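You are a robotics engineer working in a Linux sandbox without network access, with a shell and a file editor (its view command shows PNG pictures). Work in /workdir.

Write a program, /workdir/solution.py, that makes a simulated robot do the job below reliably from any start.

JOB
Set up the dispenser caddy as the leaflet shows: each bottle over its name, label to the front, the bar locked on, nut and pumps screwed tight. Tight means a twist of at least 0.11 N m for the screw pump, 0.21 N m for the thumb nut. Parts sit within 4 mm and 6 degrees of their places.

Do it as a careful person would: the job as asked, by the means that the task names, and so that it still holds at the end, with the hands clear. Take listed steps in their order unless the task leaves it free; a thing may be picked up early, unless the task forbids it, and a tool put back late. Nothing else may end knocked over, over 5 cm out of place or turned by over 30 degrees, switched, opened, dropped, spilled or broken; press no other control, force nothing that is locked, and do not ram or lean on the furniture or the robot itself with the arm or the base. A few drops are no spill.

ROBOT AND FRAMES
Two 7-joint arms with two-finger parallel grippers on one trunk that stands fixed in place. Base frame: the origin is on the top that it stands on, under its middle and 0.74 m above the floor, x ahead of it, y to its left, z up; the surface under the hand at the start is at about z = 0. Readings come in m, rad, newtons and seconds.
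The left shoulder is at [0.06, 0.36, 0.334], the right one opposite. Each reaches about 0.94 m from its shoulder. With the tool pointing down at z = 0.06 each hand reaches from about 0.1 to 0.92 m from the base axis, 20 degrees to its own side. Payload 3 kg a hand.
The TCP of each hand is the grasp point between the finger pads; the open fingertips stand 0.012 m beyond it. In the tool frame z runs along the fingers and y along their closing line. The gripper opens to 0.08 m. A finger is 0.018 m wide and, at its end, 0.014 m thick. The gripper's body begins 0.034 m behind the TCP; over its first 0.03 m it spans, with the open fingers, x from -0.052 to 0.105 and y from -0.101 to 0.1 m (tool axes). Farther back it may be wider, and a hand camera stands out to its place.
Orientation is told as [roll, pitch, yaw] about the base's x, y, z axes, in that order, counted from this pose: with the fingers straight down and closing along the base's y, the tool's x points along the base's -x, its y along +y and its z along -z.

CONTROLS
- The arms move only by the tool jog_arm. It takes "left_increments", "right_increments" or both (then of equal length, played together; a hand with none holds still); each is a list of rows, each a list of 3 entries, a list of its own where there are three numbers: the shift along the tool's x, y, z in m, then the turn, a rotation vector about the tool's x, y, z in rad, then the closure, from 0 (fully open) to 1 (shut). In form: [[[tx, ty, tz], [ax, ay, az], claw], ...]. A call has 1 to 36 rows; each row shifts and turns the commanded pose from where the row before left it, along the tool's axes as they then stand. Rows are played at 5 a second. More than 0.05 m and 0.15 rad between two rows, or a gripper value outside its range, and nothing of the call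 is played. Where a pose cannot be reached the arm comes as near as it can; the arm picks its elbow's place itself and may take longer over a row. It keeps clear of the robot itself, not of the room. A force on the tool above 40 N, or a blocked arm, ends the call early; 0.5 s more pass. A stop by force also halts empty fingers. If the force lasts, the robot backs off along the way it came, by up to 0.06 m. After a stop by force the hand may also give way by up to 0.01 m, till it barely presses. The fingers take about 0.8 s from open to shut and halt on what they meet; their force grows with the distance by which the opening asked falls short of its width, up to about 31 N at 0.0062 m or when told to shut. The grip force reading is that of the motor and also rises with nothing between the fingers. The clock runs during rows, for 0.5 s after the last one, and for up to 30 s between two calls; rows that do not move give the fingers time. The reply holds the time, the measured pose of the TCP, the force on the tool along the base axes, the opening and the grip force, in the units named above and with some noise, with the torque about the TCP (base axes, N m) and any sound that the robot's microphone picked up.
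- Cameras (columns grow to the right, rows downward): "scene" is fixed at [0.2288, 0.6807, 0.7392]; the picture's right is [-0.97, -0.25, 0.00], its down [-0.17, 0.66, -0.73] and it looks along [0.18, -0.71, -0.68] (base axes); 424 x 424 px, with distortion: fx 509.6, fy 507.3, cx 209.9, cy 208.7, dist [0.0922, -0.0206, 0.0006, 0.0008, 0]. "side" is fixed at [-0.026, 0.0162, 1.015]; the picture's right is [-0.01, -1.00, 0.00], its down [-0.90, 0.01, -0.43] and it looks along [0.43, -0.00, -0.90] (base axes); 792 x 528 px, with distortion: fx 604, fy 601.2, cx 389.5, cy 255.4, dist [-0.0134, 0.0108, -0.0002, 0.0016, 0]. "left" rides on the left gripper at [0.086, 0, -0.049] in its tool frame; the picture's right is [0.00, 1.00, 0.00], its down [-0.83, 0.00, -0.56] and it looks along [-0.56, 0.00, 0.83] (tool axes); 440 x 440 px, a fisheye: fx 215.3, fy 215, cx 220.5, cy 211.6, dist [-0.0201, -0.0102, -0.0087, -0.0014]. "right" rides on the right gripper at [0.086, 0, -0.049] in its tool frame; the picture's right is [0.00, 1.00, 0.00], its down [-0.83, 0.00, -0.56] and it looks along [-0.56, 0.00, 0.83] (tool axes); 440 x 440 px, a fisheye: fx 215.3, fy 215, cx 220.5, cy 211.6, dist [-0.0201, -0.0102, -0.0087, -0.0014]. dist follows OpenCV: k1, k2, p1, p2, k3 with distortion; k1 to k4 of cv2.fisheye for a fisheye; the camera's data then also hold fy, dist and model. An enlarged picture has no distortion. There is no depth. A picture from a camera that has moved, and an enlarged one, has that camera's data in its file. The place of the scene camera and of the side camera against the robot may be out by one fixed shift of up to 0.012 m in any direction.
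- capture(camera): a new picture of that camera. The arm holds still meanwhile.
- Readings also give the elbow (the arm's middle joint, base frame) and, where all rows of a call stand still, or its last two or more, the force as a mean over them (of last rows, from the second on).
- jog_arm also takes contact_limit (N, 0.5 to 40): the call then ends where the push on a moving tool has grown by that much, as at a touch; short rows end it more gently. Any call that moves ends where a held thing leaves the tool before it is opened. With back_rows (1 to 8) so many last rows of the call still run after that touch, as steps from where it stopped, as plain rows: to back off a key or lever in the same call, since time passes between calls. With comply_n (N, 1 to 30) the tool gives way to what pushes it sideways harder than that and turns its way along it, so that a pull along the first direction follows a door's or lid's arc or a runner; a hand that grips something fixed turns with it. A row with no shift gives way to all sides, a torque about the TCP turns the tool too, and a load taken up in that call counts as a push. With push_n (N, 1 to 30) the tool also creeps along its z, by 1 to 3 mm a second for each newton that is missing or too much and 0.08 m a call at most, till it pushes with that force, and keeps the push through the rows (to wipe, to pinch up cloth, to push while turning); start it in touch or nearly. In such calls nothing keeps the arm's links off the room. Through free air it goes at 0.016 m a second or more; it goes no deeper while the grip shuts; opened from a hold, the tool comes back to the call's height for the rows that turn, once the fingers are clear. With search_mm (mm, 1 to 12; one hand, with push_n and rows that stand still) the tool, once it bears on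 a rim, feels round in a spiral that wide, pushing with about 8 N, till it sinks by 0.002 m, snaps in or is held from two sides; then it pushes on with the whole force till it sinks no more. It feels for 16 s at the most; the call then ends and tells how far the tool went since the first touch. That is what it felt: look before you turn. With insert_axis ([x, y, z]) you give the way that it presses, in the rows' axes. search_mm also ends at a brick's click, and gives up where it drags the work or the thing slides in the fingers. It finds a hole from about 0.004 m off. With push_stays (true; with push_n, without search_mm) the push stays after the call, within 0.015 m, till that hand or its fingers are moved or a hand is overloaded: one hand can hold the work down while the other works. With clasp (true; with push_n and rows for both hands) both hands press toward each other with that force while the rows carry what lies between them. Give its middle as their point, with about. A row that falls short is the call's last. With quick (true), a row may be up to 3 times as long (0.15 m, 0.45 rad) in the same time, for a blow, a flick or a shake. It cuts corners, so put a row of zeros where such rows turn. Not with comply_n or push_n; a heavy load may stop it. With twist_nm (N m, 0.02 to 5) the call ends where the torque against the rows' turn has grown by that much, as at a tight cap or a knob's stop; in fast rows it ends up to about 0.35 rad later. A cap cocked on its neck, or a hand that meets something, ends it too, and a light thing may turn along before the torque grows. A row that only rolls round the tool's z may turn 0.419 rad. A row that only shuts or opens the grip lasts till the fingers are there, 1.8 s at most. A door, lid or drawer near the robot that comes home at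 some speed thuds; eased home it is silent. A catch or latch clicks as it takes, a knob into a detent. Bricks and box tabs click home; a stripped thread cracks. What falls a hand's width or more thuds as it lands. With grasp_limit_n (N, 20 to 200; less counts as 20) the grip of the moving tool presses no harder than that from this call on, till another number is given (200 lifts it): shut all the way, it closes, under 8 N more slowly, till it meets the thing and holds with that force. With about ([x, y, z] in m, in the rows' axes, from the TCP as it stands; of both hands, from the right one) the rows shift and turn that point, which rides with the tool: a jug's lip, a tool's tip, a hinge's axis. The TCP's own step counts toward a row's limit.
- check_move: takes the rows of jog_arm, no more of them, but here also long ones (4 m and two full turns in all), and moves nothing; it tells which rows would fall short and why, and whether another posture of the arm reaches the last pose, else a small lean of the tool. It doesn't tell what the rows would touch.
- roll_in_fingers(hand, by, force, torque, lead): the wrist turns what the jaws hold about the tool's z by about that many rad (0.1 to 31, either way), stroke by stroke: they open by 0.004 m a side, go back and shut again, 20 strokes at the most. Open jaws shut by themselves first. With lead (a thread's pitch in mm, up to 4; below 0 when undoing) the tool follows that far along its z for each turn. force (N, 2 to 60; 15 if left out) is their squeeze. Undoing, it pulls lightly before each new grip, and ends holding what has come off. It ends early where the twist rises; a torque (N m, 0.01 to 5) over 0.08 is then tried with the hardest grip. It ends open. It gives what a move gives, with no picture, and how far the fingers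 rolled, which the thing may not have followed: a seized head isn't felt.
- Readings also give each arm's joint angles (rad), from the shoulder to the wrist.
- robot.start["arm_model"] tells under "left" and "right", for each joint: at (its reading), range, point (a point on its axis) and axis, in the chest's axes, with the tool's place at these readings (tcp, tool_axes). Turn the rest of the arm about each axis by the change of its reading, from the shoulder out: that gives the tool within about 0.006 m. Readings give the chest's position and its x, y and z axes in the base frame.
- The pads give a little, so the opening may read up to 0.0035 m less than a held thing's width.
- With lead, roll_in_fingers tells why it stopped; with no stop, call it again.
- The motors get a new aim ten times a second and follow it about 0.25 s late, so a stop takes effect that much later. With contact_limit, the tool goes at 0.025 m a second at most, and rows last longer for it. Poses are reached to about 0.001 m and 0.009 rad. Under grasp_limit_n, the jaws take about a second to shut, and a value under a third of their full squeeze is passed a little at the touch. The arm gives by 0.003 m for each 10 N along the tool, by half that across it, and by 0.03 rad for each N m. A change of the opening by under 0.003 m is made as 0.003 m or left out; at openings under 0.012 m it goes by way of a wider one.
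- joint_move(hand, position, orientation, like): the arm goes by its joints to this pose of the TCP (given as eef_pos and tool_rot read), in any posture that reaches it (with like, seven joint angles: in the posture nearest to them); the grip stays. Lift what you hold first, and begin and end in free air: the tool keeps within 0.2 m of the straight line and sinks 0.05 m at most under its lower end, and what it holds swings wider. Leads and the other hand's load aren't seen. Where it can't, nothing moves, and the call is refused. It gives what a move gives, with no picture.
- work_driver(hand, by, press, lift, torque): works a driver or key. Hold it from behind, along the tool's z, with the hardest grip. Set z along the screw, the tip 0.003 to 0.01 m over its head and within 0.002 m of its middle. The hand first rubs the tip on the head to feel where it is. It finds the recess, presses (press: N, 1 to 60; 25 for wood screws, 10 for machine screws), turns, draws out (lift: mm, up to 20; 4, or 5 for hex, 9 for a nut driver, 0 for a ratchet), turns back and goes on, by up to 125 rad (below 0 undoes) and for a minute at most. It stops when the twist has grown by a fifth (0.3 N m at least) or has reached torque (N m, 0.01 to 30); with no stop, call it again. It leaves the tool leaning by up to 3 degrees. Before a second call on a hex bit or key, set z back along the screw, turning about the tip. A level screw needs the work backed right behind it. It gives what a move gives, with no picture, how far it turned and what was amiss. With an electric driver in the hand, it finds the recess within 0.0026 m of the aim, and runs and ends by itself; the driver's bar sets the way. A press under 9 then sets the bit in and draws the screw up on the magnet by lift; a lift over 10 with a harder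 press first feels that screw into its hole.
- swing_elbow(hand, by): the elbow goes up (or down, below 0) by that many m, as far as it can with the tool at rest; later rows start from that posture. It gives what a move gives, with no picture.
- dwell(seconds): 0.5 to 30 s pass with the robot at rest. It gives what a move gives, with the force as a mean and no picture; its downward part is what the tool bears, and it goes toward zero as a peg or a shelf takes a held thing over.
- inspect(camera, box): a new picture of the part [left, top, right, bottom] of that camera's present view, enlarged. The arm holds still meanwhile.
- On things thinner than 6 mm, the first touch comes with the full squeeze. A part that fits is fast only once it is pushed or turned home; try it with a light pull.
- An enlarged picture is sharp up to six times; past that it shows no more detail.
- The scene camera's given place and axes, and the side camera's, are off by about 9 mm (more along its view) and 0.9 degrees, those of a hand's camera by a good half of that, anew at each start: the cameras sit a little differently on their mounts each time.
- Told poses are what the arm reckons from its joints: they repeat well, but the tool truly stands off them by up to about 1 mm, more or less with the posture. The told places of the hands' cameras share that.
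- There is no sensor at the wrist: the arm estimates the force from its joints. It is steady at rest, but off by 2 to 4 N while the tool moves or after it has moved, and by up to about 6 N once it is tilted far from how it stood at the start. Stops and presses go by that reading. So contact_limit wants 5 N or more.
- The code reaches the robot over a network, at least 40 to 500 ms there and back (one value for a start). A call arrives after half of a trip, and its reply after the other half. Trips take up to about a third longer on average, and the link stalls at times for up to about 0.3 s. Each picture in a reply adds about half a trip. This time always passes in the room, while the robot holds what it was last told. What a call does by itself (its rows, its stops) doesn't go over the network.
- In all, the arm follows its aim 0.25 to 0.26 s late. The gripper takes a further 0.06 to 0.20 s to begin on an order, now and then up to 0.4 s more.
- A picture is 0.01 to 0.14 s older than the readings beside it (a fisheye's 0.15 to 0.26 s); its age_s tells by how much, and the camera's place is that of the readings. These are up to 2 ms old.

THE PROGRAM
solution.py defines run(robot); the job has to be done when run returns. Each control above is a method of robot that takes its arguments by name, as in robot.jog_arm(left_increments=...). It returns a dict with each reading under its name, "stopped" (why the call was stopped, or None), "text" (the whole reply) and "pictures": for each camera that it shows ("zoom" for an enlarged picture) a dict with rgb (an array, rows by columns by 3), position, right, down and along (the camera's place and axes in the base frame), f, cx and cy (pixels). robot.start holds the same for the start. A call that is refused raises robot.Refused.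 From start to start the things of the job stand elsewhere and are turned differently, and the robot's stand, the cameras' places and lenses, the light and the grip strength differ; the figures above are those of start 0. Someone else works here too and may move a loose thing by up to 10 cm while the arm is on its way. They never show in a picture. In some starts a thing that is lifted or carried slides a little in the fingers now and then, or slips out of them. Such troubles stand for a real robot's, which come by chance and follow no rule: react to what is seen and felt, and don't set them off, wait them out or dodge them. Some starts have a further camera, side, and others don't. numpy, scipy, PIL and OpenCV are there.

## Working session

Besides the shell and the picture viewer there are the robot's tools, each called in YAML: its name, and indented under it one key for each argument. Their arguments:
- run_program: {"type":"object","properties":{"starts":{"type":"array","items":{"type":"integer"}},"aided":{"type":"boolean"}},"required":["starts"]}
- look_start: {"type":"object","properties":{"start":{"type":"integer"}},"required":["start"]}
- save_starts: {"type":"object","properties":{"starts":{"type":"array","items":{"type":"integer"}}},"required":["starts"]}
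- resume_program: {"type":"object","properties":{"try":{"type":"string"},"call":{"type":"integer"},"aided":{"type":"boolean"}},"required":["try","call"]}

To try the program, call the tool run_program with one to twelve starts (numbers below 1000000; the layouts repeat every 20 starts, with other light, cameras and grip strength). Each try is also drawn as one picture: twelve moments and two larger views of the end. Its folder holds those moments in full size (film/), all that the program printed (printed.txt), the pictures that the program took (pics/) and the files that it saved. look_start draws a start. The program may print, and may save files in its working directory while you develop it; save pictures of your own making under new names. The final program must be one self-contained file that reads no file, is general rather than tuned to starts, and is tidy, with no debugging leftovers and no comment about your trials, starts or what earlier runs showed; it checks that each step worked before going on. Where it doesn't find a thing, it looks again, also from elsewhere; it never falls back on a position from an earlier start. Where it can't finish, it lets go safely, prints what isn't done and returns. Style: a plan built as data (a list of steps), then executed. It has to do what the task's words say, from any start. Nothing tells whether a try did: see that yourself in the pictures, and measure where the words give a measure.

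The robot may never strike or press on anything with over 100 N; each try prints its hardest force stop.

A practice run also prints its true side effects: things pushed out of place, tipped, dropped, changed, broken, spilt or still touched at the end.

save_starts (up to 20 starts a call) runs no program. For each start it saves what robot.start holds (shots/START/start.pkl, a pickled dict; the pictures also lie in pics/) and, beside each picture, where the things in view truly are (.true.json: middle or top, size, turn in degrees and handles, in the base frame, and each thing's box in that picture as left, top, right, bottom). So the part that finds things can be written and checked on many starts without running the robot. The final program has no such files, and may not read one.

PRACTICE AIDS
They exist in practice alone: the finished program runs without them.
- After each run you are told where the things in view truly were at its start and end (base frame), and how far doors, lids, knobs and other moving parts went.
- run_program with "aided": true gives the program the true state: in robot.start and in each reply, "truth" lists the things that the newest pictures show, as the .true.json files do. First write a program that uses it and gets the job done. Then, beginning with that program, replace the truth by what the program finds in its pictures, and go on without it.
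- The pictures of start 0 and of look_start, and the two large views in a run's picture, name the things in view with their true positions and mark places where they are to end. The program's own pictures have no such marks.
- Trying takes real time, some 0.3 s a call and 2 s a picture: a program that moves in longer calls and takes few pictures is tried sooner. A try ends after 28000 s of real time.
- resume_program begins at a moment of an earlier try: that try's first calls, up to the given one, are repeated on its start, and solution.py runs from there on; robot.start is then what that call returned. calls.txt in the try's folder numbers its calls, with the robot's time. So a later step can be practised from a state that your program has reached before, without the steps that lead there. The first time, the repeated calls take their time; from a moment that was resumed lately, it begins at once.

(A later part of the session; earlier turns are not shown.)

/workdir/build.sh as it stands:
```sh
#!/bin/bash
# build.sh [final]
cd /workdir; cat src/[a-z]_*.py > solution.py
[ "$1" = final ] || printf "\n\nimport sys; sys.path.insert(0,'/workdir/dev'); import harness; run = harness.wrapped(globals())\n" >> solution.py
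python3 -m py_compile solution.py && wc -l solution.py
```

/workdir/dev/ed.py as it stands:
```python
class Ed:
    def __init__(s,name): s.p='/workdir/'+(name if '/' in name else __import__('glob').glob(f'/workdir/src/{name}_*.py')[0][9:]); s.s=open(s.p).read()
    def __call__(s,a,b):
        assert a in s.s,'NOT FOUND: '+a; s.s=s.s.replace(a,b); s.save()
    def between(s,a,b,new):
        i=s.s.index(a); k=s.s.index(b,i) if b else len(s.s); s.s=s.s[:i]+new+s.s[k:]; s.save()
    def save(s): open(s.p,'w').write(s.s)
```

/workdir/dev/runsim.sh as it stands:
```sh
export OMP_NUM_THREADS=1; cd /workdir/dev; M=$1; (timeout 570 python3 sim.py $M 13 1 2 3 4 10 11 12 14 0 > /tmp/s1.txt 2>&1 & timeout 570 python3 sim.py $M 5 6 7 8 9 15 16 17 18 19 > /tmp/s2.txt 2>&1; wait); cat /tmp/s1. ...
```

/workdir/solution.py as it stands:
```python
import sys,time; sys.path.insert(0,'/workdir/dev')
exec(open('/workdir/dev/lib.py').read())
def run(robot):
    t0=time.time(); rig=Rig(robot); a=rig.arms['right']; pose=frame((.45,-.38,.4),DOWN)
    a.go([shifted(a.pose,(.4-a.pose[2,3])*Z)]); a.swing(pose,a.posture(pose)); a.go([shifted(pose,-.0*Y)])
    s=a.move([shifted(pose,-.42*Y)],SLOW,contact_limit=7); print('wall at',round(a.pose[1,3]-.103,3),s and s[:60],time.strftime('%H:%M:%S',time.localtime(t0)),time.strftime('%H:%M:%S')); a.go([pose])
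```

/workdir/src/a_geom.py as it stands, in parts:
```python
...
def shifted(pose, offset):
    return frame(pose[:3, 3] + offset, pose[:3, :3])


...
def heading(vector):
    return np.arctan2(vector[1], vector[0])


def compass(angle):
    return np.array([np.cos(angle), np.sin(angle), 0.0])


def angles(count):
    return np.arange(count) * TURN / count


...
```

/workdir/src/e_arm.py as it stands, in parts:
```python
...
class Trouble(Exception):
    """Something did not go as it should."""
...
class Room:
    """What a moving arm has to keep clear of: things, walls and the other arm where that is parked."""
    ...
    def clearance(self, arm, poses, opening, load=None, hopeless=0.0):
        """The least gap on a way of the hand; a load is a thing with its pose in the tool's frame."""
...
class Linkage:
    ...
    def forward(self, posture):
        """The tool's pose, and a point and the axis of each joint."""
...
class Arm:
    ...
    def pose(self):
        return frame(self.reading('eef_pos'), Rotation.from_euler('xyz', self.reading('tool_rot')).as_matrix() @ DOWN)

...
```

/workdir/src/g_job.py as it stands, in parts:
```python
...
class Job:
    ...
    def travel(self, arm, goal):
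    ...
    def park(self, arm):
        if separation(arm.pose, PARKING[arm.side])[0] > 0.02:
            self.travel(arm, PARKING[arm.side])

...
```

```bash
cd /workdir/dev && cat > /tmp/e.py <<'EOF'
from ed import Ed
e=Ed('e')
e.between("    def route(self, start","    def travel(self, route):",'''    def perch(self, pose, height, room, opening, load):
        """A pose at a height, with room all round, that is a straight line away; or None."""
        needed = min(0.003, room.clearance(self, [pose], opening) - 0.002)
        for aside in SIDESTEPS:
            top = shifted(pose, max(height - pose[2, 3], 0) * Z + aside)
            line = between(pose, top, 0.02, 1)[::-1]
            if (room.clearance(self, [top], opening, load) > ROOMY
                    and room.clearance(self, line, opening, load if aside.any() else None, needed) > needed
                    and all(self.posture(pose) is not None for pose in line[::3])):
                return top
        return None

    def route(self, start, goal, room, opening, load=None):
        """The lowest clear way, or None: straight to a first pose, by the joints to the last but one, and straight on."""
        for height in (0, 0.08, 0.13, 0.17, 0.21, 0.26, 0.31, 0.37, 0.44):
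            last = self.perch(goal, height, room, opening, load)
            first = last is not None and self.perch(start, height, room, opening, load)
            if not np.ndim(first):
                continue
            midway = self.linkage.forward((self.posture(first) + self.posture(last)) / 2)[0]
            outward = 0.08 * compass(heading(midway[:3, 3] - self.shoulder))
            for detour in ([], [shifted(midway, outward)], [shifted(midway, -outward)]):
                postures = [self.posture(pose) for pose in [first, *detour, last]]
                poses = (self.linkage.forward(posture)[0] for a, b in zip(postures, postures[1:])
                         for posture in np.linspace(a, b, int(np.abs(b - a) @ LEVERS / 0.03) + 2))
                if all(map(np.ndim, postures)) and room.clearance(self, poses, opening, load, ROOMY) > ROOMY:
                    return [first, *detour, last, goal]
        return None

''')
e("OVERHANG = 0.08 ","ROOMY = 0.02        # the gap to be kept while the arm swings\nSIDESTEPS = [0 * Z] + [0.06 * compass(angle) for angle in angles(6)]\nOVERHANG = 0.08 ")
g=Ed('g')
g.between("    def travel(self, arm, goal):","    def park(self, arm):",'''    def travel(self, arm, goal):
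        """Move an empty hand: directly, or else by way of its parking place."""
        room = Room(self.scene)
        for stops in ([goal], [PARKING[arm.side], goal]):
            routes = [arm.route(a, b, room, arm.opening) for a, b in zip([arm.pose] + stops, stops)]
            if all(routes):
                for route in routes:
                    arm.travel(route)
                return
        raise Trouble(f'there is no clear way for the {arm.side} arm')

''')
EOF
PYTHONPATH=. python3 /tmp/e.py; ./runsim.sh 2>&1 || bash runsim.sh
```

```text
bash: line 171: ./runsim.sh: Permission denied
13 OK 23s calls 294 wall 0.14 sham:l30>cadd30 cond:r15>cadd15 body:r15>cadd15 bar:r15>cadd15 nut:r15>cadd15 pump:r0>sham0 rrrrr pump:r0>cond0 rrrrr pump:r0>body0 rrrrr
1 OK 35s calls 352 wall 0.05 sham:l45>TABLE45 sham:l15>cadd15 cond:l45>cadd45 body:l0>cadd0 bar:l0>cadd0 nut:l0>cadd0 pump:l15>sham15 lllll pump:l0>cond0 lllll pump:r30/LEN>TABLE30 pump:r45>pump45 pump:r0>body0 rrrrr
2 OK 29s calls 347 wall 0.06 sham:l45>cadd45 cond:r30>TABLE30 cond:r0>cadd0 body:r15>cadd15 bar:r0>cadd0 nut:l0>cadd0 pump:r15>sham15 rrrrr pump:r0>cond0 rrrrr pump:r30>pump60 pump:r0>body0 rrrrr
3 OK 29s calls 333 wall 0.12 sham:r30>cadd30 cond:r30>cadd30 body:l15>cadd15 bar:l15>cadd15 nut:l15>cadd15 pump:l15>sham15 lllll pump:l0>cond0 lllll pump:r30>pump60 pump:r0>body0 rrrrr
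4 OK 35s calls 348 wall 0.06 sham:r30>cadd30 cond:r15>cadd15 body:l15>cadd15 bar:r15>cadd15 nut:r15>cadd15 pump:r15>sham15 rrrrr pump:r15>cond15 rrrrr pump:r30/LEN>TABLE30 pump:r30>pump60 pump:r15>body15 rrrrr
10 TROUBLE lay the bar over the neck: there is no way to take the bar and put it down 10s calls 94 wall 0.08 sham:l15>cadd15 cond:r30>cadd30 body:l15>cadd15
11 OK 27s calls 319 wall 0.10 sham:l30>cadd30 cond:r15>cadd15 body:r15>cadd15 bar:r0>cadd0 nut:l15>cadd15 pump:r15>sham15 rrrrr pump:r15>cond15 rrrrr pump:r45>pump45 pump:r15>body15 rrrrr
12 OK 26s calls 310 wall 0.14 sham:l15>cadd15 cond:r15>cadd15 body:l15>cadd15 bar:r0>cadd0 nut:l15>cadd15 pump:r0>sham0 rrrrr pump:r0>cond0 rrrrr pump:r0>body0 rrrrr
14 OK 30s calls 312 wall 0.04 sham:l0>cadd0 cond:l30>cadd30 body:l0>cadd0 bar:l0>cadd0 nut:l15>cadd15 pump:r15>sham15 rrrrr pump:r0>cond0 rrrrr pump:r30>pump60 pump:r0>body0 rrrrr
0 OK 38s calls 371 wall 0.11 sham:l0>cadd0 cond:r15>cadd15 body:l0>cadd0 bar:l0>cadd0 nut:l15>cadd15 pump:r0>sham0 rrrrr pump:r30>pump60 pump:r0>cond0 rrrrr pump:r30/LEN>TABLE30 pump:r45>pump45 pump:r0>body0 rrrrr
5 OK 26s calls 300 wall 0.11 sham:l0>cadd0 cond:l30>cadd30 body:l0>cadd0 bar:l15>cadd15 nut:l0>cadd0 pump:l0>sham0 lllll pump:l0>cond0 lllll pump:r45>body45 rrrrr
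   !no IK right [ 0.33 -0.44  0.09]
6 OK 29s calls 339 wall 0.06 sham:r15>cadd15 cond:r15>cadd15 body:l0>cadd0 bar:l0>cadd0 nut:l15>cadd15 pump:r15>sham15 rrrrr pump:r15>cond15 rrrrr pump:r15>TABLE15 pump:r45>pump45 pump:r15>body15 rrrrr
7 TROUBLE screw a pump tight on the: there is no way to take the pump and put it down 25s calls 265 wall 0.13 sham:l45>cadd45 cond:r15>cadd15 body:r0>cadd0 bar:l15>cadd15 nut:r45>cadd45 pump:r45>sham45 rrrrr pump:r30>cond30 rrrrr
8 OK 25s calls 317 wall 0.07 sham:l15>cadd15 cond:l15>cadd15 body:l0>cadd0 bar:l0>cadd0 nut:r30>cadd30 pump:r0>sham0 rrrrr pump:r0>cond0 rrrrr pump:r45>pump45 pump:r0>body0 rrrrr
9 OK 24s calls 302 wall 0.13 sham:l30>cadd30 cond:r15>cadd15 body:r15>cadd15 bar:l0>cadd0 nut:l15>cadd15 pump:r15>sham15 rrrrr pump:r15>cond15 rrrrr pump:r15>body15 rrrrr
15 OK 26s calls 307 wall 0.06 sham:l30>cadd30 cond:r15>cadd15 body:r0>cadd0 bar:r0>cadd0 nut:r15>cadd15 pump:r15>sham15 lllll pump:r0>cond0 rrrrr pump:r45>body45 rrrrr
16 OK 36s calls 356 wall 0.08 sham:l45>cadd45 cond:l30>cadd30 body:l0>cadd0 bar:l0>TABLE0 bar:l0>cadd0 nut:l15>cadd15 pump:r0>sham0 rrrrr pump:r15>cond15 rrrrr pump:r30/LEN>TABLE30 pump:r30>pump60 pump:r0>body0 rrrrr
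17 OK 28s calls 312 wall 0.05 sham:r15/slide>cadd15 cond:l45>cadd45 body:l15>cadd15 bar:l15>cadd15 nut:l15>cadd15 pump:r15>sham15 rrrrl pump:l0>cond0 lllll pump:r45>body45 rrrrr
18 OK 26s calls 300 wall 0.06 sham:l0>cadd0 cond:r15>cadd15 body:l0>cadd0 bar:l0>cadd0 nut:r15>cadd15 pump:r0>sham0 rrrrr pump:r0>cond0 rrrrr pump:r0>body0 rrrrr
19 OK 26s calls 308 wall 0.09 sham:l30>cadd30 cond:r15>cadd15 body:l0>cadd0 bar:l0>cadd0 nut:l15>cadd15 pump:r15>sham15 rrrrr pump:r15>cond15 rrrrr pump:r45>body45 rrrrr
```

```bash
cd /workdir && chmod +x dev/runsim.sh && ./build.sh
cd dev; export OMP_NUM_THREADS=1; (timeout 500 python3 d1.py 10 > /tmp/a.txt 2>&1 & timeout 500 python3 d1.py 7 > /tmp/b.txt 2>&1; wait); cat /tmp/a.txt /tmp/b.txt
```

```text
1849 solution.py
 DIAG bar [0.17 0.16 0.01] z [0. 0. 1.] x [ 0.22 -0.97  0.  ] ways [[0.0, 0.0, 0.03], [0.0, 0.0, 0.04], [0.0, 0.0, 0.06], [0.02, 0.0, 0.04], [0.02, 0.01, 0.04]] gap -1.734723475976807e-18 stand [ 0.35 -0.14  0.  ] [ 0.36 -0.93  0.  ] caddy [0.36 0.13 0.  ] [-0.52  0.86  0.  ]
  holds {'l0fit': 8, 'l15ik': 4, 'l15fit': 16, 'l30ok': 1, 'l45fit': 31, 'l30fit': 14, 'r0ok': 1, 'r15fit': 12, 'r30fit': 24, 'r45fit': 24, 'r15ok': 1}
   places 1 {}
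   places 12 {'lfits': 10}
   places 0 {}
10 TROUBLE lay the bar over the neck: there is no way to take the bar and put it down 11s calls 94 wall 0.08 sham:l15>cadd15 cond:r30>cadd30 body:l15>cadd15
 DIAG pump [ 0.23 -0.49  0.02] z [-0.82  0.57  0.  ] x [-0.22 -0.32  0.92] ways [[0.0, 0.0, 0.04], [-0.02, 0.01, 0.04], [0.02, -0.01, 0.04], [0.02, 0.0, 0.04], [0.02, 0.01, 0.04]] gap 0.017934641704708314 stand [ 0.27 -0.36  0.  ] [ 0. -1.  0.] caddy [ 0.34 -0.05  0.  ] [ 0.14 -0.99  0.  ]
  holds {'l45fit': 15, 'l52fit': 16, 'l41fit': 16, 'l33fit': 16, 'l30fit': 1, 'r45fit': 35, 'r30fit': 54, 'r15fit': 16, 'r52fit': 48, 'r41fit': 48, 'r33fit': 32, 'r45ok': 1}
   places 1 {}
   places 36 {}
   places 24 {'rfits': 5, 'rok': 1, 'rroute': 1}
7 TROUBLE screw a pump tight on the: there is no way to take the pump and put it down 29s calls 265 wall 0.13 sham:l45>cadd45 cond:r15>cadd15 body:r0>cadd0 bar:l15>cadd15 nut:r45>cadd45 pump:r45>sham45 rrrrr pump:r30>cond30 rrrrr
```

run_program:
  starts: [13,9,5,18,3]
  aided: true

```text
start 13: the program ran to its end; ended at 1032 s after 538 calls; force stops 0; side effects: none; picture: runs/027_start13/film.png
truly, at the start (base frame, m): dispenser caddy middle [0.4, 0.004, 0.059], turned -120.0 degrees; shampoo bottle middle [0.317, 0.402, 0.056], turned -1.0 degrees; conditioner bottle middle [0.214, 0.265, 0.056], turned -105.0 degrees; body wash bottle middle [0.288, 0.292, 0.056], turned -12.0 degrees; locking bar middle [0.227, 0.097, 0.015], turned -101.0 degrees; screw pump middle [0.494, -0.188, 0.076], turned -99.0 degrees; screw pump middle [0.492, -0.254, 0.076], turned -91.0 degrees; screw pump middle [0.491, -0.319, 0.076], turned -83.0 degrees; thumb nut middle [0.304, -0.215, 0.011], turned -64.0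 degrees; leaflet middle [0.619, 0.115, 0.133], turned -88.0 degrees; pump stand middle [0.501, -0.254, 0.047], turned -91.0 degrees
truly, at the end (base frame, m): dispenser caddy middle [0.4, 0.004, 0.059], turned -120.0 degrees; shampoo bottle middle [0.446, 0.087, 0.064], turned -120.0 degrees; conditioner bottle middle [0.412, 0.027, 0.064], turned -120.0 degrees; body wash bottle middle [0.377, -0.035, 0.064], turned -119.0 degrees; locking bar middle [0.398, 0.001, 0.101], turned -119.0 degrees; screw pump middle [0.494, -0.188, 0.076], turned -99.0 degrees; screw pump middle [0.492, -0.254, 0.076], turned -91.0 degrees; screw pump middle [0.491, -0.319, 0.076], turned -83.0 degrees; thumb nut middle [0.398, -0.313, 0.011], turned 147.0 degrees
149 trouble: joint_move was refused: it found no way there; nothing moved
363 trouble: the nut is not held as it should be
396 trouble: there is no way to take the nut and put it down
424 trouble: there is no way to take the nut and put it down
452 trouble: there is no way to take the nut and put it down
480 trouble: there is no way to take the nut and put it down
508 trouble: there is no way to take the nut and put it down
536 trouble: there is no way to take the nut and put it down
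538 NOT DONE: screw the nut tight
538 NOT DONE: screw a pump tight on the shampoo
538 NOT DONE: screw a pump tight on the conditioner
538 NOT DONE: screw a pump tight on the body wash
538 NOT DONE: check the finished caddy

start 9: the program ran to its end; ended at 791 s after 484 calls; force stops 0; side effects: none; picture: runs/027_start9/film.png
truly, at the start (base frame, m): dispenser caddy middle [0.37, -0.022, 0.059], turned -118.0 degrees; shampoo bottle middle [0.315, 0.293, 0.056], turned -78.0 degrees; conditioner bottle middle [0.181, 0.167, 0.056], turned -40.0 degrees; body wash bottle middle [0.271, 0.195, 0.056], turned -110.0 degrees; locking bar middle [0.171, -0.071, 0.015], turned -61.0 degrees; screw pump middle [0.351, -0.266, 0.076], turned -75.0 degrees; screw pump middle [0.376, -0.326, 0.076], turned -67.0 degrees; screw pump middle [0.402, -0.386, 0.076], turned -59.0 degrees; thumb nut middle [0.161, -0.229, 0.011], turned -112.0 degrees; leaflet middle [0.601, 0.023, 0.133], turned -92.0 degrees; pump stand middle [0.385, -0.323, 0.047], turned -67.0 degrees
truly, at the end (base frame, m): dispenser caddy middle [0.37, -0.022, 0.059], turned -118.0 degrees; shampoo bottle middle [0.415, 0.062, 0.064], turned -118.0 degrees; conditioner bottle middle [0.382, 0.001, 0.064], turned -119.0 degrees; body wash bottle middle [0.349, -0.06, 0.064], turned -118.0 degrees; locking bar middle [0.423, -0.053, 0.003], turned -119.0 degrees; screw pump middle [0.351, -0.266, 0.076], turned -75.0 degrees; screw pump middle [0.376, -0.326, 0.076], turned -67.0 degrees; screw pump middle [0.402, -0.386, 0.076], turned -59.0 degrees; thumb nut middle [0.161, -0.229, 0.011], turned -112.0 degrees
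307 trouble: the bar is not where it was
342 trouble: there is no way to take the bar and put it down
370 trouble: there is no way to take the bar and put it down
398 trouble: there is no way to take the bar and put it down
426 trouble: there is no way to take the bar and put it down
454 trouble: there is no way to take the bar and put it down
482 trouble: there is no way to take the bar and put it down
484 NOT DONE: lay the bar over the necks and the stud
484 NOT DONE: screw the nut tight
484 NOT DONE: screw a pump tight on the shampoo
484 NOT DONE: screw a pump tight on the conditioner
484 NOT DONE: screw a pump tight on the body wash
484 NOT DONE: check the finished caddy

start 5: the program ran to its end; ended at 2235 s after 1103 calls; force stops 0; side effects: none; picture: runs/027_start5/film.png
truly, at the start (base frame, m): dispenser caddy middle [0.406, 0.103, 0.059], turned -115.0 degrees; shampoo bottle middle [0.426, 0.505, 0.056], turned -61.0 degrees; conditioner bottle middle [0.265, 0.299, 0.056], turned -105.0 degrees; body wash bottle middle [0.487, 0.324, 0.056], turned 164.0 degrees; locking bar middle [0.216, 0.111, 0.015], turned -110.0 degrees; screw pump middle [0.452, -0.093, 0.076], turned -109.0 degrees; screw pump middle [0.439, -0.157, 0.076], turned -101.0 degrees; screw pump middle [0.382, -0.359, 0.011], turned 83.0 degrees; thumb nut middle [0.188, -0.054, 0.011], turned -73.0 degrees; pump stand middle [0.448, -0.158, 0.047], turned -101.0 degrees; leaflet middle [0.637, 0.085, 0.133], turned -93.0 degrees
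truly, at the end (base frame, m): dispenser caddy middle [0.401, 0.103, 0.059], turned -113.0 degrees; shampoo bottle middle [0.439, 0.191, 0.064], turned -115.0 degrees; conditioner bottle middle [0.411, 0.127, 0.064], turned -115.0 degrees; body wash bottle middle [0.384, 0.063, 0.064], turned -116.0 degrees; locking bar middle [0.399, 0.1, 0.101], turned -113.0 degrees; screw pump middle [0.43, 0.194, 0.09], turned -110.0 degrees; screw pump middle [0.403, 0.132, 0.09], turned -119.0 degrees; screw pump middle [0.376, 0.067, 0.09], turned -118.0 degrees; thumb nut middle [0.357, 0.0, 0.115], turned -105.0 degrees
426 trouble: the nut is not tight on the bar
606 trouble: there is no room to turn the pump
863 trouble: the pump is not where it was

start 18: the program ran to its end; ended at 1885 s after 975 calls; force stops 0; side effects: pd pump1 is still touched; picture: runs/027_start18/film.png
truly, at the start (base frame, m): dispenser caddy middle [0.419, 0.016, 0.059], turned -105.0 degrees; shampoo bottle middle [0.432, 0.36, 0.056], turned -91.0 degrees; conditioner bottle middle [0.255, 0.238, 0.056], turned -69.0 degrees; body wash bottle middle [0.442, 0.254, 0.056], turned 15.0 degrees; locking bar middle [0.234, 0.008, 0.015], turned -82.0 degrees; screw pump middle [0.412, -0.209, 0.076], turned -75.0 degrees; screw pump middle [0.438, -0.269, 0.076], turned -67.0 degrees; screw pump middle [0.464, -0.329, 0.076], turned -59.0 degrees; thumb nut middle [0.298, -0.212, 0.011], turned -126.0 degrees; leaflet middle [0.622, 0.185, 0.133], turned -86.0 degrees; pump stand middle [0.446, -0.266, 0.047], turned -67.0 degrees
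truly, at the end (base frame, m): dispenser caddy middle [0.416, 0.016, 0.059], turned -104.0 degrees; shampoo bottle middle [0.438, 0.109, 0.064], turned -104.0 degrees; conditioner bottle middle [0.422, 0.041, 0.064], turned -104.0 degrees; body wash bottle middle [0.406, -0.027, 0.064], turned -104.0 degrees; locking bar middle [0.415, 0.013, 0.101], turned -104.0 degrees; screw pump middle [0.413, 0.043, 0.096], turned -101.0 degrees; screw pump middle [0.395, -0.027, 0.204], turned -110.0 degrees; screw pump middle [0.465, -0.331, 0.076], turned -49.0 degrees; thumb nut middle [0.389, -0.093, 0.115], turned -43.0 degrees; bar rest middle [0.235, 0.002, 0.006], turned -82.0 degrees; pump stand middle [0.446, -0.265, 0.047], turned -67.0 degrees; leaflet middle [0.622, 0.185, 0.133], turned -86.0 degrees
42 trouble: the views of the right camera do not agree
539 trouble: the pump is not where it was
700 trouble: the pump is not where it was
750 trouble: the pump is not where it was
859 trouble: the pump is not where it was
923 trouble: the right arm was stopped: stopped in row 3 (right hand): the force on the tool changed by as much as was asked; the commanded pose now lies on the row's line, as far along as the tool got
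975 trouble: the pump is not where it was
solution.py", line 1782, in <genexpr>
    if part and any(place.holds(part) for place in [*self.necks.values(), *self.studs]):
                    ~~~~~~~~~~~^^^^^^
  File "solution.py", line 1245, in holds
    step = step_between(self.pose, part.pose, part.pose[:3, 3])
                        ^^^^^^^^^
  File "solution.py", line 1238, in pose
    return self.anchor.pose @ self.offset if self.anchor else self.offset
           ~~~~~~~~~~~~~~~~~^~~~~~~~~~~~~
ValueError: matmul: Input operand 0 does not have enough dimensions (has 0, gufunc core with signature (n?,k),(k,m?)->(n?,m?) requires 1)

start 3: the program ran to its end; ended at 817 s after 533 calls; force stops 0; side effects: none; picture: runs/027_start3/film.png
truly, at the start (base frame, m): dispenser caddy middle [0.404, 0.12, 0.059], turned -77.0 degrees; shampoo bottle middle [0.289, 0.412, 0.056], turned -163.0 degrees; conditioner bottle middle [0.234, 0.3, 0.056], turned 167.0 degrees; body wash bottle middle [0.369, 0.36, 0.056], turned -96.0 degrees; locking bar middle [0.243, 0.108, 0.015], turned -100.0 degrees; screw pump middle [0.406, -0.147, 0.076], turned -93.0 degrees; screw pump middle [0.411, -0.212, 0.076], turned -85.0 degrees; screw pump middle [0.446, -0.342, 0.011], turned -47.0 degrees; thumb nut middle [0.168, -0.088, 0.011], turned 86.0 degrees; leaflet middle [0.617, 0.202, 0.133], turned -83.0 degrees; pump stand middle [0.42, -0.211, 0.047], turned -85.0 degrees
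truly, at the end (base frame, m): dispenser caddy middle [0.404, 0.12, 0.059], turned -77.0 degrees; shampoo bottle middle [0.289, 0.412, 0.056], turned -163.0 degrees; conditioner bottle middle [0.399, 0.145, 0.064], turned -77.0 degrees; body wash bottle middle [0.415, 0.077, 0.064], turned -77.0 degrees; locking bar middle [0.243, 0.108, 0.015], turned -100.0 degrees; screw pump middle [0.406, -0.147, 0.076], turned -93.0 degrees; screw pump middle [0.411, -0.212, 0.076], turned -85.0 degrees; screw pump middle [0.446, -0.342, 0.011], turned -47.0 degrees; thumb nut middle [0.168, -0.088, 0.011], turned 86.0 degrees
85 trouble: joint_move was refused: it found no way there; nothing moved
249 trouble: joint_move was refused: it found no way there; nothing moved
289 trouble: joint_move was refused: it found no way there; nothing moved
329 trouble: joint_move was refused: it found no way there; nothing moved
369 trouble: joint_move was refused: it found no way there; nothing moved
411 trouble: joint_move was refused: it found no way there; nothing moved
451 trouble: joint_move was refused: it found no way there; nothing moved
491 trouble: joint_move was refused: it found no way there; nothing moved
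531 trouble: joint_move was refused: it found no way there; nothing moved
533 NOT DONE: stand the shampoo over its name, label to the front
533 NOT DONE: lay the bar over the necks and the stud
533 NOT DONE: screw the nut tight
533 NOT DONE: screw a pump tight on the shampoo
533 NOT DONE: screw a pump tight on the conditioner
533 NOT DONE: screw a pump tight on the body wash
533 NOT DONE: check the finished caddy
```

```bash
cd /workdir/runs && cut -c1-210 027_start5/log.txt | awk 'NR>28' | grep -v "locate .* v4" | head -150
```

```text
[  81   185  362] PICK shampoo bottle left spot[ 0.  0. 85.] z[ 0.  0. -1.] x[-1.  0.  0.] out [ 0.  0. 30.]
[  88   201  369]  refit shampoo bottle s0.84 o0.69 d [0.1 0.6 0. ] [ 0.   0.  -0.3] [425.7 505.2  -0. ] y-61 t0.0 err[-0.3  0.2 -0. ] dy0 T0
[ 100   220  385]  refit shampoo bottle s0.76 o0.75 d [-0.3 -0.  -0.4] [ 0.8 -0.5 -0.2] [444.8 191.1 137.3] y-115 t0.9 err[-0.5 -0.7 -0.7] dy-1 T0
[ 100   220  385]  refit caddy s0.65 o0.84 d [0.5 0.2 0. ] [0.  0.  0.3] [406.2 102.9   0. ] y-114 t0.0 err[ 0.2 -0.1  0. ] dy1 T0
[ 104   229  395]  refit shampoo bottle s0.78 o0.79 d [-0.3  0.2  0. ] [-0.2  0.3  0. ] [446.  190.6  34.8] y-115 t0.3 err[-0.9 -0.2 -0.2] dy-1 T1
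[ 104   229  395]  refit caddy s0.09 o0.89 d [-0.6 -0.8  0. ] [ 0.   0.  -0.1] [405.6 102.1   0. ] y-114 t0.0 err[-0.4 -0.9  0. ] dy1 T0
[ 108   234  406]    > jog_arm l [0.4467, 0.1896, 0.0932] [-0.4, 0.3, -0.8] stopped in row 29 (left hand): CONTACT
[ 108   241  406] SET shampoo bottle True z -0.1 on caddy
[ 123   264  424]  locate shampoo bottle v2 s0.67 o0.75 sc84 [445.8 188.1   8. ] y-115 t0.0 err[-0.2 -0.9  0. ] dy-1 T0
[ 123   264  424]  label True [None, 77.1, None, 10.1, 6.9, None, 5.6, None] [445.8 188.1   8. ] y-115 t0.0 err[-0.2 -0.9  0. ] dy-1 T0
[ 123   264  424] ## done: stand the shampoo over its name, label to the front
[ 134   282  438]  locate conditioner bottle v2 s0.70 o0.73 sc78 [264.7 298.9  -0. ] y-102 t0.0 err[-0.3 -0.1 -0. ] dy3 T0
[ 134   282  438]  label True [None, 5.2, 4.5, 4.2, 3.5, None, None, None] [264.7 298.9  -0. ] y-102 t0.0 err[-0.3 -0.1 -0. ] dy3 T0
[ 137   282  442] PICK conditioner bottle left spot[ 0.   4.7 93.2] z[-0.   -0.5  -0.87] x[-0.   -0.87  0.5 ] out [ 0.  0. 30.]
[ 143   297  448]  refit conditioner bottle s0.88 o0.76 d [-0.   0.5  0. ] [ 0.   0.  -3.1] [264.7 299.4  -0. ] y-105 t0.0 err[-0.3  0.4 -0. ] dy-0 T0
[ 155   316  466]  refit conditioner bottle s0.47 o0.71 d [-0.1  0.   0.2] [0.2 0.1 0. ] [416.2 125.3 138.4] y-114 t0.2 err[-0.6  0.3  0.4] dy-0 T0
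[ 155   316  466]  refit caddy s0.50 o0.84 d [0.3 0.8 0. ] [ 0.   0.  -0.6] [405.8 102.9   0. ] y-115 t0.0 err[-0.2 -0.1  0. ] dy-0 T0
[ 159   325  477]  refit conditioner bottle s0.82 o0.70 d [0.3 0.9 0.7] [ 0.3 -0.2  0.3] [417.8 127.7  34.1] y-115 t0.3 err[-0.3  0.4  0.1] dy0 T0
[ 159   325  478]  refit caddy s0.54 o0.80 d [ 0.3 -0.2  0. ] [0.  0.  0.1] [406.1 102.7   0. ] y-115 t0.0 err[ 0.1 -0.3  0. ] dy0 T0
[ 162   329  486]    > jog_arm l [0.4211, 0.1238, 0.1169] [0.1, 0.9, 0.1] stopped in row 14 (left hand): CONTACT
[ 166   335  491]  refit conditioner bottle s0.84 o0.69 d [ 0.1 -0.5 -0.1] [-0.2  0.  -0.1] [417.  125.5  33.3] y-115 t0.3 err[-0.9  0.7  0.3] dy-0 T1
[ 166   335  491]  refit caddy s0.58 o0.78 d [-0.3 -0.9  0. ] [0. 0. 0.] [405.8 101.8   0. ] y-115 t0.0 err[-0.2 -1.2  0. ] dy0 T0
[ 170   340  500]    > jog_arm l [0.4219, 0.1238, 0.1172] [-0.5, 1.1, -2.5] stopped in row 13 (left hand): CONTACT
[ 174   346  505]  refit conditioner bottle s0.83 o0.71 d [-0.6  0.  -0.3] [-0.   0.3 -0.2] [416.4 126.2  33. ] y-115 t0.6 err[-1.1 -0.   0. ] dy0 T0
[ 174   346  505]  refit caddy s0.56 o0.78 d [0.2 1.  0. ] [ 0.   0.  -0.1] [406.  102.8   0. ] y-115 t0.0 err[ 0.  -0.2  0. ] dy-0 T0
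[ 178   352  515]    > jog_arm l [0.4215, 0.1257, 0.1168] [-0.8, 0.8, -1.5] stopped in row 15 (left hand): CONTACT
[ 182   358  520]  refit conditioner bottle s0.82 o0.68 d [-0.1 -0.3  0.5] [-0.1 -0.  -0.1] [416.8 126.8  34.6] y-115 t0.5 err[-0.4  0.3  0.6] dy-0 T1
[ 182   358  520]  refit caddy s0.54 o0.81 d [-0.3 -1.2  0. ] [0.  0.  0.1] [405.7 101.6   0. ] y-115 t0.0 err[-0.3 -1.4  0. ] dy0 T0
[ 186   363  533]    > jog_arm l [0.4209, 0.1243, 0.1017] [-0.5, 0.9, 0.0] stopped in row 30 (left hand): CONTACT
[ 186   370  533] SET conditioner bottle True z 0.9 on caddy
[ 202   395  554]  locate conditioner bottle v2 s0.82 o0.76 sc82 [416.8 126.1   8. ] y-112 t0.0 err[-0.2  0.1  0. ] dy3 T0
[ 202   395  554]  label True [64.1, None, 8.9, None, None, 5.8, None, None] [416.8 126.1   8. ] y-112 t0.0 err[-0.2  0.1  0. ] dy3 T0
[ 202   395  554] ## done: stand the conditioner over its name, label to the front
[ 212   412  568]  locate body wash bottle v2 s0.40 o0.69 sc45 [485.6 324.8   0. ] y-16 t0.0 err[-1.4  0.8  0. ] dy-180 T0
[ 212   412  568]  label True [None, 3.3, 38.0, None, 3.1, None, None, 3.2] [485.6 324.8   0. ] y164 t0.0 err[-1.4  0.8  0. ] dy0 T0
[ 215   412  572] PICK body wash bottle left spot[ 0.   0.  94.5] z[ 0.  0. -1.] x[-0. -1.  0.] out [ 0.  0. 30.]
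[ 221   428  578]  refit body wash bottle s0.64 o0.76 d [ 0.7 -0.7  0. ] [ 0.   0.  -0.1] [486.3 324.1   0. ] y164 t0.0 err[-0.7  0.1  0. ] dy-0 T0
[ 234   450  598]  refit body wash bottle s0.22 o0.78 d [-0.8  0.7  0.1] [0.1 0.4 0.1] [386.1  63.1 138.5] y-115 t0.7 err[-0.3 -0.2  0.4] dy0 T0
[ 234   450  599]  refit caddy s0.39 o0.76 d [-0.   0.7  0. ] [0.  0.  0.2] [405.7 102.3   0. ] y-115 t0.0 err[-0.3 -0.7  0. ] dy0 T0
[ 238   459  609]  refit body wash bottle s0.44 o0.79 d [ 0.2 -0.2 -0.2] [-0.  -0.1  0. ] [387.8  62.4  33.6] y-114 t0.3 err[-0.4 -0.4  0.6] dy1 T1
[ 238   459  609]  refit caddy s0.19 o0.82 d [-0.1 -0.4  0. ] [0.  0.  0.3] [405.6 101.9   0. ] y-114 t0.0 err[-0.4 -1.1  0. ] dy1 T0
[ 242   464  618]    > jog_arm l [0.3884, 0.0624, 0.1176] [0.1, 0.3, -1.0] stopped in row 15 (left hand): CONTACT
[ 246   471  623]  refit body wash bottle s0.44 o0.80 d [-0.1  0.2  0. ] [ 0.  -0.   0.1] [387.6  61.9  33.8] y-114 t0.3 err[-0.6  0.1 -0.2] dy1 T1
[ 246   471  623]  refit caddy s0.20 o0.82 d [0.1 0.1 0. ] [ 0.   0.  -0.1] [405.7 102.    0. ] y-114 t0.0 err[-0.3 -1.   0. ] dy1 T0
[ 250   476  630]    > jog_arm l [0.3891, 0.0628, 0.118] [0.6, 0.3, -1.2] stopped in row 14 (left hand): CONTACT
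[ 254   482  635]  refit body wash bottle s0.43 o0.81 d [ 0.3  0.6 -0.1] [ 0.   0.1 -0.1] [389.1  62.6  33.8] y-114 t0.1 err[-0.9  0.6 -0.2] dy-0 T0
[ 254   482  635]  refit caddy s0.25 o0.83 d [-0.   0.4  0. ] [0.  0.  0.1] [405.7 102.3   0. ] y-114 t0.0 err[-0.3 -0.7  0. ] dy1 T0
[ 258   487  647]    > jog_arm l [0.3884, 0.063, 0.1025] [0.7, -1.1, 0.5] stopped in row 30 (left hand): CONTACT
[ 258   494  647] SET body wash bottle True z 0.0 on caddy
[ 273   518  664]  locate body wash bottle v2 s0.52 o0.69 sc55 [387.9  63.1   8. ] y-111 t0.2 err[-0.1 -0.1  0. ] dy3 T0
[ 273   518  664]  label True [40.3, None, 10.4, None, None, 3.8, None, None] [387.9  63.1   8. ] y-111 t0.2 err[-0.1 -0.1  0. ] dy3 T0
[ 273   518  664] ## done: stand the body wash over its name, label to the front
[ 283   531  683]  locate bar v2 s0.87 o0.82 sc119 [215.6 110.9  12. ] y-110 t0.0 err[-0.4 -0.1 -0. ] dy-0 T0
[ 286   531  688] PICK bar left spot[6. 0. 4.] z[-0.26  0.   -0.97] x[-0.97  0.    0.26] out [ 0.  0. 30.]
[ 292   549  693]  refit bar s0.87 o0.88 d [0.2 0.2 0. ] [ 0.   0.  -0.1] [215.8 111.   12. ] y-110 t0.0 err[-0.2  0.  -0. ] dy-0 T0
[ 305   568  708]  refit bar s0.86 o0.80 d [ 0.1 -0.2 -3.2] [ 0.3 -0.4 -0.1] [458.5  74.3 144.7] y-114 t0.4 err[-0.5 -0.7 -1.3] dy-0 T0
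[ 305   568  708]  refit caddy s0.64 o0.90 d [-1.1 -0.1  0. ] [ 0.   0.  -0.4] [404.6 102.3   0. ] y-115 t0.0 err[-1.4 -0.7  0. ] dy0 T0
[ 309   576  715]  refit bar s0.93 o0.84 d [-0.4 -0.5  0.6] [-0.6  0.3 -0.1] [402.6  98.7 130.2] y-115 t0.3 err[-1.4 -1.3  0.2] dy0 T0
[ 313   589  727] SET bar True z -0.1 on caddy
[ 328   610  749]  locate bar v2 s0.85 o0.81 sc122 [403.6  98.8  98. ] y-115 t0.0 err[-0.4 -0.2  0. ] dy0 T0
[ 328   610  749] ## done: lay the bar over the necks and the stud
[ 338   632  765]  locate nut v2 s0.77 o0.69 sc13 [187.7 -55.1  -0.7] y-7 t1.5 err[-0.1 -1.  -1.2] dy66 T0
[ 341   632  774] PICK nut left spot[ 0.   0.  14.5] z[ 0.  0. -1.] x[0.87 0.5  0.  ] out [ 1.  0. 30.]
[ 347   647  779]  refit nut s0.85 o0.68 d [0.2 0.7 0. ] [ 0.  0. -0.] [187.9 -54.4  -0.7] y-7 t1.5 err[ 0.2 -0.3 -1.2] dy66 T0
[ 360   666  796]  refit nut s0.48 o0.65 d [-0.4 -0.   0.5] [-0.3  3.  -0. ] [358.5   1.  151.5] y-25 t3.1 err[ 0.  0. -0.] dy66 T2
[ 360   666  796]  refit caddy s0.34 o0.81 d [-0.3 -0.1  0. ] [0. 0. 0.] [405.3 102.5   0. ] y-115 t0.0 err[-0.7 -0.5  0. ] dy0 T0
[ 364   671  803]  refit nut s0.68 o0.64 d [ 0.4 -0.1 -0.3] [ 0.1 -0.5  0. ] [359.4   0.5 127.2] y-24 t0.3 err[ 0.4  0.5 -0.3] dy67 T4
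[ 364   671  803]  refit caddy s0.32 o0.82 d [ 0.1 -0.3  0. ] [ 0.  0. -0.] [405.5 102.2   0. ] y-115 t0.0 err[-0.5 -0.8  0. ] dy0 T0
[ 368   677  813]    > jog_arm l [0.3584, 0.0005, 0.1257] [0.2, 1.4, 0.8] stopped in row 18 (left hand): CONTACT
[ 368   681  813] SET nut True z 1.1 on caddy
[ 383   705  835]  locate nut v2 s0.50 o0.60 sc10 [358.8   0.8 111. ] y-127 t0.0 err[-1.2 -0.2 -0.5] dy-36 T0
[ 391   721  844]  refit nut s0.38 o0.69 d [0.4 0.4 0.8] [0. 0. 0.] [359.2   1.2 111.8] y-127 t0.0 err[-0.8  0.2  0.3] dy-36 T0
[ 397   737  863] TURN nut left 2.1 {}
[ 398   737  937]    > roll_in_fingers l [0.3595, 0.0007, 0.1229] [0.4, -0.1, -0.1] fingers rolled: 16.755 | strokes: 6
[ 402   805 1015]    > roll_in_fingers l [0.3592, 0.0008, 0.1195] [0.2, 0.9, -2.2] fingers rolled: 17.279 | strokes: 7
[ 406   876 1062]    > roll_in_fingers l [0.3584, 0.001, 0.1192] [0.8, -1.2, -1.0] fingers rolled: 1.641 | strokes: 5 | stopped: the twist at the wrist rose to the torque asked for
[ 410   914 1082]    > roll_in_fingers l [0.3589, 0.0009, 0.1192] [0.9, 0.9, -0.3] fingers rolled: 0.349 | strokes: 2 | stopped: the twist at the wrist rose to the torque asked for
[ 426   956 1101]  locate nut v2 s0.32 o0.63 sc5 [357.   -1.6 103.2] y-112 t9.3 err[-1.4 -1.  -1.4] dy-6 T0
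[ 426   956 1101] ## trouble: the nut is not tight on the bar
[ 452  1002 1135]  locate nut v2 s0.18 o0.62 sc3 [357.9   0.8 104. ] y-117 t0.0 err[-1.1 -0.2 -0.5] dy-11 T0
[ 460  1018 1143]  refit nut s0.16 o0.70 d [0.9 0.2 0.9] [0. 0. 0.] [358.8   0.9 104.9] y-117 t0.0 err[-0.2 -0.1  0.4] dy-11 T0
[ 466  1034 1159] TURN nut right 2.1 {}
[ 467  1034 1176]    > roll_in_fingers r [0.3571, 0.0015, 0.1186] [1.0, -0.6, -0.9] fingers rolled: 0.716 | strokes: 2 | stopped: the twist at the wrist rose to the torque asked for
[ 470  1053 1187]    > roll_in_fingers r [0.3578, 0.0012, 0.1184] [-1.2, -1.5, -0.5] fingers rolled: 0.017 | strokes: 2 | stopped: the twist at the wrist rose to the torque asked for
[ 485  1086 1204]  locate nut v2 s0.24 o0.63 sc4 [356.3   2.1 103.5] y-125 t1.0 err[-1.8  0.9 -1. ] dy-18 T0
[ 485  1086 1204] ## done: screw the nut tight
[ 495  1105 1220]  locate pump v2 s0.43 o0.58 sc20 [459.6 -95.3  94. ] y-111 t0.0 err[-1.   0.9 -0.5] dy-2 T0
[ 500  1120 1229] PICK pump left spot[ 0.   0.  18.5] z[ 0.  0. -1.] x[-0.5  -0.87  0.  ] out [  0.   0. 108.]
[ 508  1131 1235]  refit pump s0.73 o0.56 d [ 0.3 -0.2  0. ] [ 0.   0.  -1.6] [459.9 -95.5  94. ] y-112 t0.0 err[-0.6  1.  -0.5] dy-3 T0
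[ 519  1150 1254]  refit pump s-0.22 o0.73 d [ 0.1 -0.6 -0.5] [ 0.1 -0.1 -2.9] [441.8 189.4 221.8] y-115 t0.2 err[ 0.5  0.3 -0.8] dy-6 T0
[ 519  1150 1254]  refit shampoo bottle s0.73 o0.77 d [ 4.8 -2.5  0. ] [ 0.   0.  -3.5] [446.6 187.5   8. ] y-116 t0.0 err[-0.4 -0.5  0. ] dy-1 T0
[ 523  1158 1264]  refit pump s-0.14 o0.63 d [ 0.1 -0.2  0.3] [-0.9 -0.9 -0.4] [447.  187.4 132.2] y-116 t1.3 err[ 1.   0.1 -0.5] dy-7 T0
[ 523  1158 1264]  refit shampoo bottle s0.75 o0.64 d [0.2 0.5 0. ] [ 0.  0. -1.] [446.8 187.9   8. ] y-117 t0.0 err[-0.2 -0.1  0. ] dy-2 T0
[ 527  1164 1275]    > jog_arm l [0.4468, 0.1885, 0.1335] [0.1, 0.6, 0.1] stopped in row 21 (left hand): CONTACT
[ 527  1169 1275] SET pump True z 0.1 on shampoo bottle
[ 542  1191 1295]  locate pump v2 s0.22 o0.37 sc7 [446.3 185.1 111. ] y-133 t0.0 err[ 1.5 -0.6 -3.5] dy-23 T0
[ 553  1213 1305]  refit pump s0.56 o0.58 d [-1.5  6.4 -2.4] [ 0.   0.  21.9] [444.8 191.5 108.6] y-111 t0.0 err[-1.8  2.8 -5.9] dy-1 T0
[ 559  1233 1328] TURN pump right 3.14 {}
[ 565  1242 1334]  refit pump s-0.18 o0.62 d [ 1.2  0.2 -0.5] [ 0.  -0.   1.8] [446.3 188.3 106.7] y71 t0.6 err[ 1.8 -0.8 -5.8] dy1 T0
[ 574  1255 1342]  refit pump s0.52 o0.53 d [-5.8  2.7  1.6] [ 0.   0.  13.1] [440.4 190.9 108.3] y84 t0.0 err[-3.4  4.  -4.2] dy14 T0
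[ 579  1272 1361] TURN pump right 3.14 {'s': np.float64(3.11)}
[ 585  1280 1366]  refit pump s-0.11 o0.48 d [-1.   0.6  0.8] [0.  0.  3.3] [439.6 190.8 107.8] y-93 t0.8 err[ 0.3 -3.  -3.7] dy17 T0
[ 594  1294 1374]  refit pump s0.62 o0.61 d [-2.3  1.   1.4] [  0.    0.  -16.4] [437.3 191.8 109.2] y-109 t0.0 err[-1.4  0.8 -2.3] dy1 T0
[ 600  1314 1398] TURN pump right 3.14 {'s': np.float64(6.19)}
[ 606  1322 1404]  refit pump s-0.21 o0.59 d [0.4 0.2 0.3] [ 0. -0.  1.] [438.7 191.3 108.1] y72 t0.6 err[ 0.6  0.4 -1.3] dy1 T0
[ 606  1322 1404] ## trouble: there is no room to turn the pump
[ 636  1375 1439]  locate pump v2 s0.61 o0.54 sc26 [ 446.8 -157.2   94. ] y-95 t0.0 err[-1.4  0.6 -0.5] dy6 T0
[ 639  1375 1444] PICK pump right spot[ 0.   0.  18.5] z[ 0.  0. -1.] x[ 0.5  -0.87  0.  ] out [  0.   0. 108.]
[ 645  1392 1448]  refit pump s0.48 o0.50 d [-0.2 -0.8  0. ] [ 0.   0.  -5.4] [ 446.6 -158.    94. ] y-100 t0.0 err[-1.5  0.6 -0.5] dy1 T0
[ 656  1412 1465]  refit pump s-0.22 o0.68 d [0.7 0.2 0.2] [ 0.  -0.2  0.9] [408.1 125.  222.1] y-107 t0.2 err[-0.7 -0.2 -0.4] dy2 T0
[ 656  1412 1465]  refit conditioner bottle s0.81 o0.72 d [-0.4  0.8  0. ] [  0.    0.  -12.8] [406.5 126.6   8. ] y-121 t0.0 err[-5.5 -0.4  0. ] dy-7 T0
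[ 660  1421 1478]  refit pump s-0.15 o0.63 d [ 1.4 -0.4 -2.1] [ 0.3  2.  -0.4] [407.1 127.  130.7] y-122 t2.0 err[ 0.7 -0.  -1.5] dy1 T0
[ 660  1421 1478]  refit conditioner bottle s0.86 o0.85 d [5.  1.2 0. ] [0.  0.  6.2] [411.5 127.8   8. ] y-115 t0.0 err[-0.5  0.8  0. ] dy-1 T0
[ 664  1432 1489] SET pump True z -1.4 on conditioner bottle
[ 679  1453 1509]  locate pump v2 s0.26 o0.56 sc9 [410.1 126.7 114.1] y-114 t1.3 err[-0.1 -1.  -0.6] dy3 T0
[ 687  1468 1516]  refit pump s0.36 o0.61 d [-0.2  1.2 -0.6] [ 0.  0. -3.] [409.9 127.9 113.5] y-117 t0.0 err[-0.3  1.  -1. ] dy0 T0
[ 693  1487 1538] TURN pump right 3.14 {'s': np.float64(9.32)}
[ 699  1495 1544]  refit pump s0.23 o0.61 d [ 0.4  0.1 -0.3] [-0.   0.   0.2] [410.6 127.1 111.5] y64 t0.6 err[-0.3 -0.  -1.1] dy-0 T0
[ 708  1509 1551]  refit pump s0.33 o0.66 d [-0.7  0.8 -0.3] [ 0.   0.  -0.3] [410.  127.9 111.2] y63 t0.0 err[-0.8  0.8 -1.3] dy-1 T0
[ 714  1527 1571] TURN pump right 3.14 {'s': np.float64(9.32), 'c': np.float64(3.14)}
[ 720  1535 1576]  refit pump s0.26 o0.61 d [ 0.2 -0.1  0.5] [ 0.  -0.   0.9] [410.9 127.4 109.7] y-116 t0.5 err[-0.5  0.4 -1.8] dy1 T0
[ 729  1548 1583]  refit pump s0.35 o0.62 d [-0.9  0.3  0.2] [ 0.   0.  -0.8] [410.  127.7 109.9] y-116 t0.0 err[-1.2  0.8 -1.6] dy1 T0
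[ 735  1567 1607] TURN pump right 3.14 {'s': np.float64(9.32), 'c': np.float64(6.26)}
[ 741  1576 1613]  refit pump s0.16 o0.56 d [ 0.5  1.1 -0.5] [ 0.  -0.   0.3] [410.5 127.5 108.2] y64 t0.8 err[-0.3  0.7 -1.4] dy0 T0
[ 750  1589 1620]  refit pump s0.34 o0.67 d [-1.4  0.1  0.2] [0.  0.  0.1] [409.1 127.5 108.3] y64 t0.0 err[-1.6  0.5 -1.2] dy0 T0
[ 756  1608 1639] TURN pump right 3.14 {'s': np.float64(9.32), 'c': np.float64(9.4)}
[ 762  1615 1645]  refit pump s0.24 o0.48 d [1.5 0.2 0.4] [0.  0.  8.5] [410.1 127.3 107. ] y-107 t0.4 err[-0.6 -0.1 -1.6] dy2 T0
[ 771  1629 1652]  refit pump s0.35 o0.66 d [-0.8  0.3  0.1] [0.  0.  0.5] [409.3 127.6 107.1] y-107 t0.0 err[-1.5  0.3 -1.4] dy2 T0
[ 777  1643 1665] TURN pump right 0.73 {'s': np.float64(9.32), 'c': np.float64(12.39)}
[ 783  1651 1672]  refit pump s0.33 o0.60 d [ 0.8  1.7 -1.2] [ 0.   0.  27.4] [410.7 128.9 105.7] y-120 t0.4 err[-0.2  1.6 -2.8] dy-1 T0
[ 783  1651 1672] ## done: screw a pump tight on the conditioner
[ 796  1671 1686]  locate pump v2 s0.58 o0.64 sc21 [ 400.2 -352.1   15. ] y84 t90.0 err[-1.   0.3  0.4] dy1 T90
[ 799  1671 1691] PICK pump right spot[-12.9  10.   20.5] z[ 0.79 -0.62  0.  ] x[-0.62 -0.79  0.  ] out [ 0.  0. 40.]
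[ 806  1688 1696]  refit pump s0.58 o0.64 d [ 0.7 -0.1  0. ] [ 0.   0.  -0.7] [ 400.9 -352.3   15. ] y84 t90.0 err[-0.5  0.4  0.4] dy1 T90
[ 819  1709 1711]  refit pump s0.40 o0.58 d [-0.4 -0.4  0.8] [ 0.1 -0.6 -0.2] [ 282.8 -131.1   41.2] y59 t89.7 err[-0.5 -0.1  0.5] dy-1 T90
[ 823  1714 1721]    > jog_arm r [0.303, -0.1379, 0.0303] [1.2, -0.4, 0.9] stopped in row 29 (right hand): CONTACT
[ 823  1721 1721] SET pump True z 1.2 on ('table', array([ 0.28, -0.13,  0.02]), np.float64(0.0))
[ 839  1747 1738]  locate pump v2 s0.44 o0.54 sc15 [ 284.6 -130.    15. ] y60 t90.0 err[1.3 0.8 0.4] dy0 T90
[ 842  1747 1744] PICK pump right spot[-7.6  3.2 20.8] z[ 0.8  -0.34 -0.5 ] x[-0.46  0.2  -0.87] out [ 0.  0. 40.]
[ 850  1764 1749]  refit pump s0.49 o0.63 d [-2.4 -0.6  0. ] [ 0.  -0.  -0.2] [ 282.2 -130.6   15. ] y60 t90.0 err[-1.1  0.2  0.4] dy0 T90
[ 863  1788 1767]  refit pump s-0.49 o0.73 d [-0.2  2.3  1.5] [-0.4  0.1 -3.3] [ 435.  -219.4  198.5] y106 t0.6 err[0.8 1.9 0.9] dy-1 T1
[ 863  1788 1767] ## trouble: the pump is not where it was
[ 869  1795 1774]  refit pump s-0.49 o0.73 d [-0.   2.1  1.8] [-0.8  0.2 -3.8] [ 435.  -219.5  198.7] y105 t1.0 err[0.8 1.6 1.1] dy-2 T1
[ 870  1795 1779]    > jog_arm r [0.4347, -0.2305, 0.114] [-0.6, 2.4, 4.1] stopped in row 23 (right hand): CONTACT
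[ 891  1837 1797]  confirm caddy False s-0.26 o0.66 [400.6 103.7   0. ] y-112 t0.0 err[-0.4  0.7  0. ] dy1 T0
[ 891  1837 1799]  confirm pump False s-0.87 o0.25 [ 435.1 -221.6  196.9] y109 t0.2 err[ -0.3   0.3 102.4] dy2 T0
[ 902  1861 1822]  locate caddy v2 s0.66 o0.46 sc47 [388.5  97.9  -0. ] y67 t0.0 err[-12.5  -5.1  -0. ] dy-180 T0
[ 902  1861 1827]  locate pump v2 s0.40 o0.58 sc12 [437.3 190.9 109. ] y74 t0.3 err[-0.9  0.3 -0.5] dy3 T0
[ 910  1878 1835]  refit pump s0.29 o0.64 d [ 0.1  1.2 -0.6] [ 0.   0.  -3.1] [437.5 192.  108.4] y71 t0.0 err[-0.8  1.  -1.1] dy-0 T0
[ 916  1896 1857] TURN pump right 3.14 {'s': np.float64(9.32), 'c': np.float64(12.64)}
```

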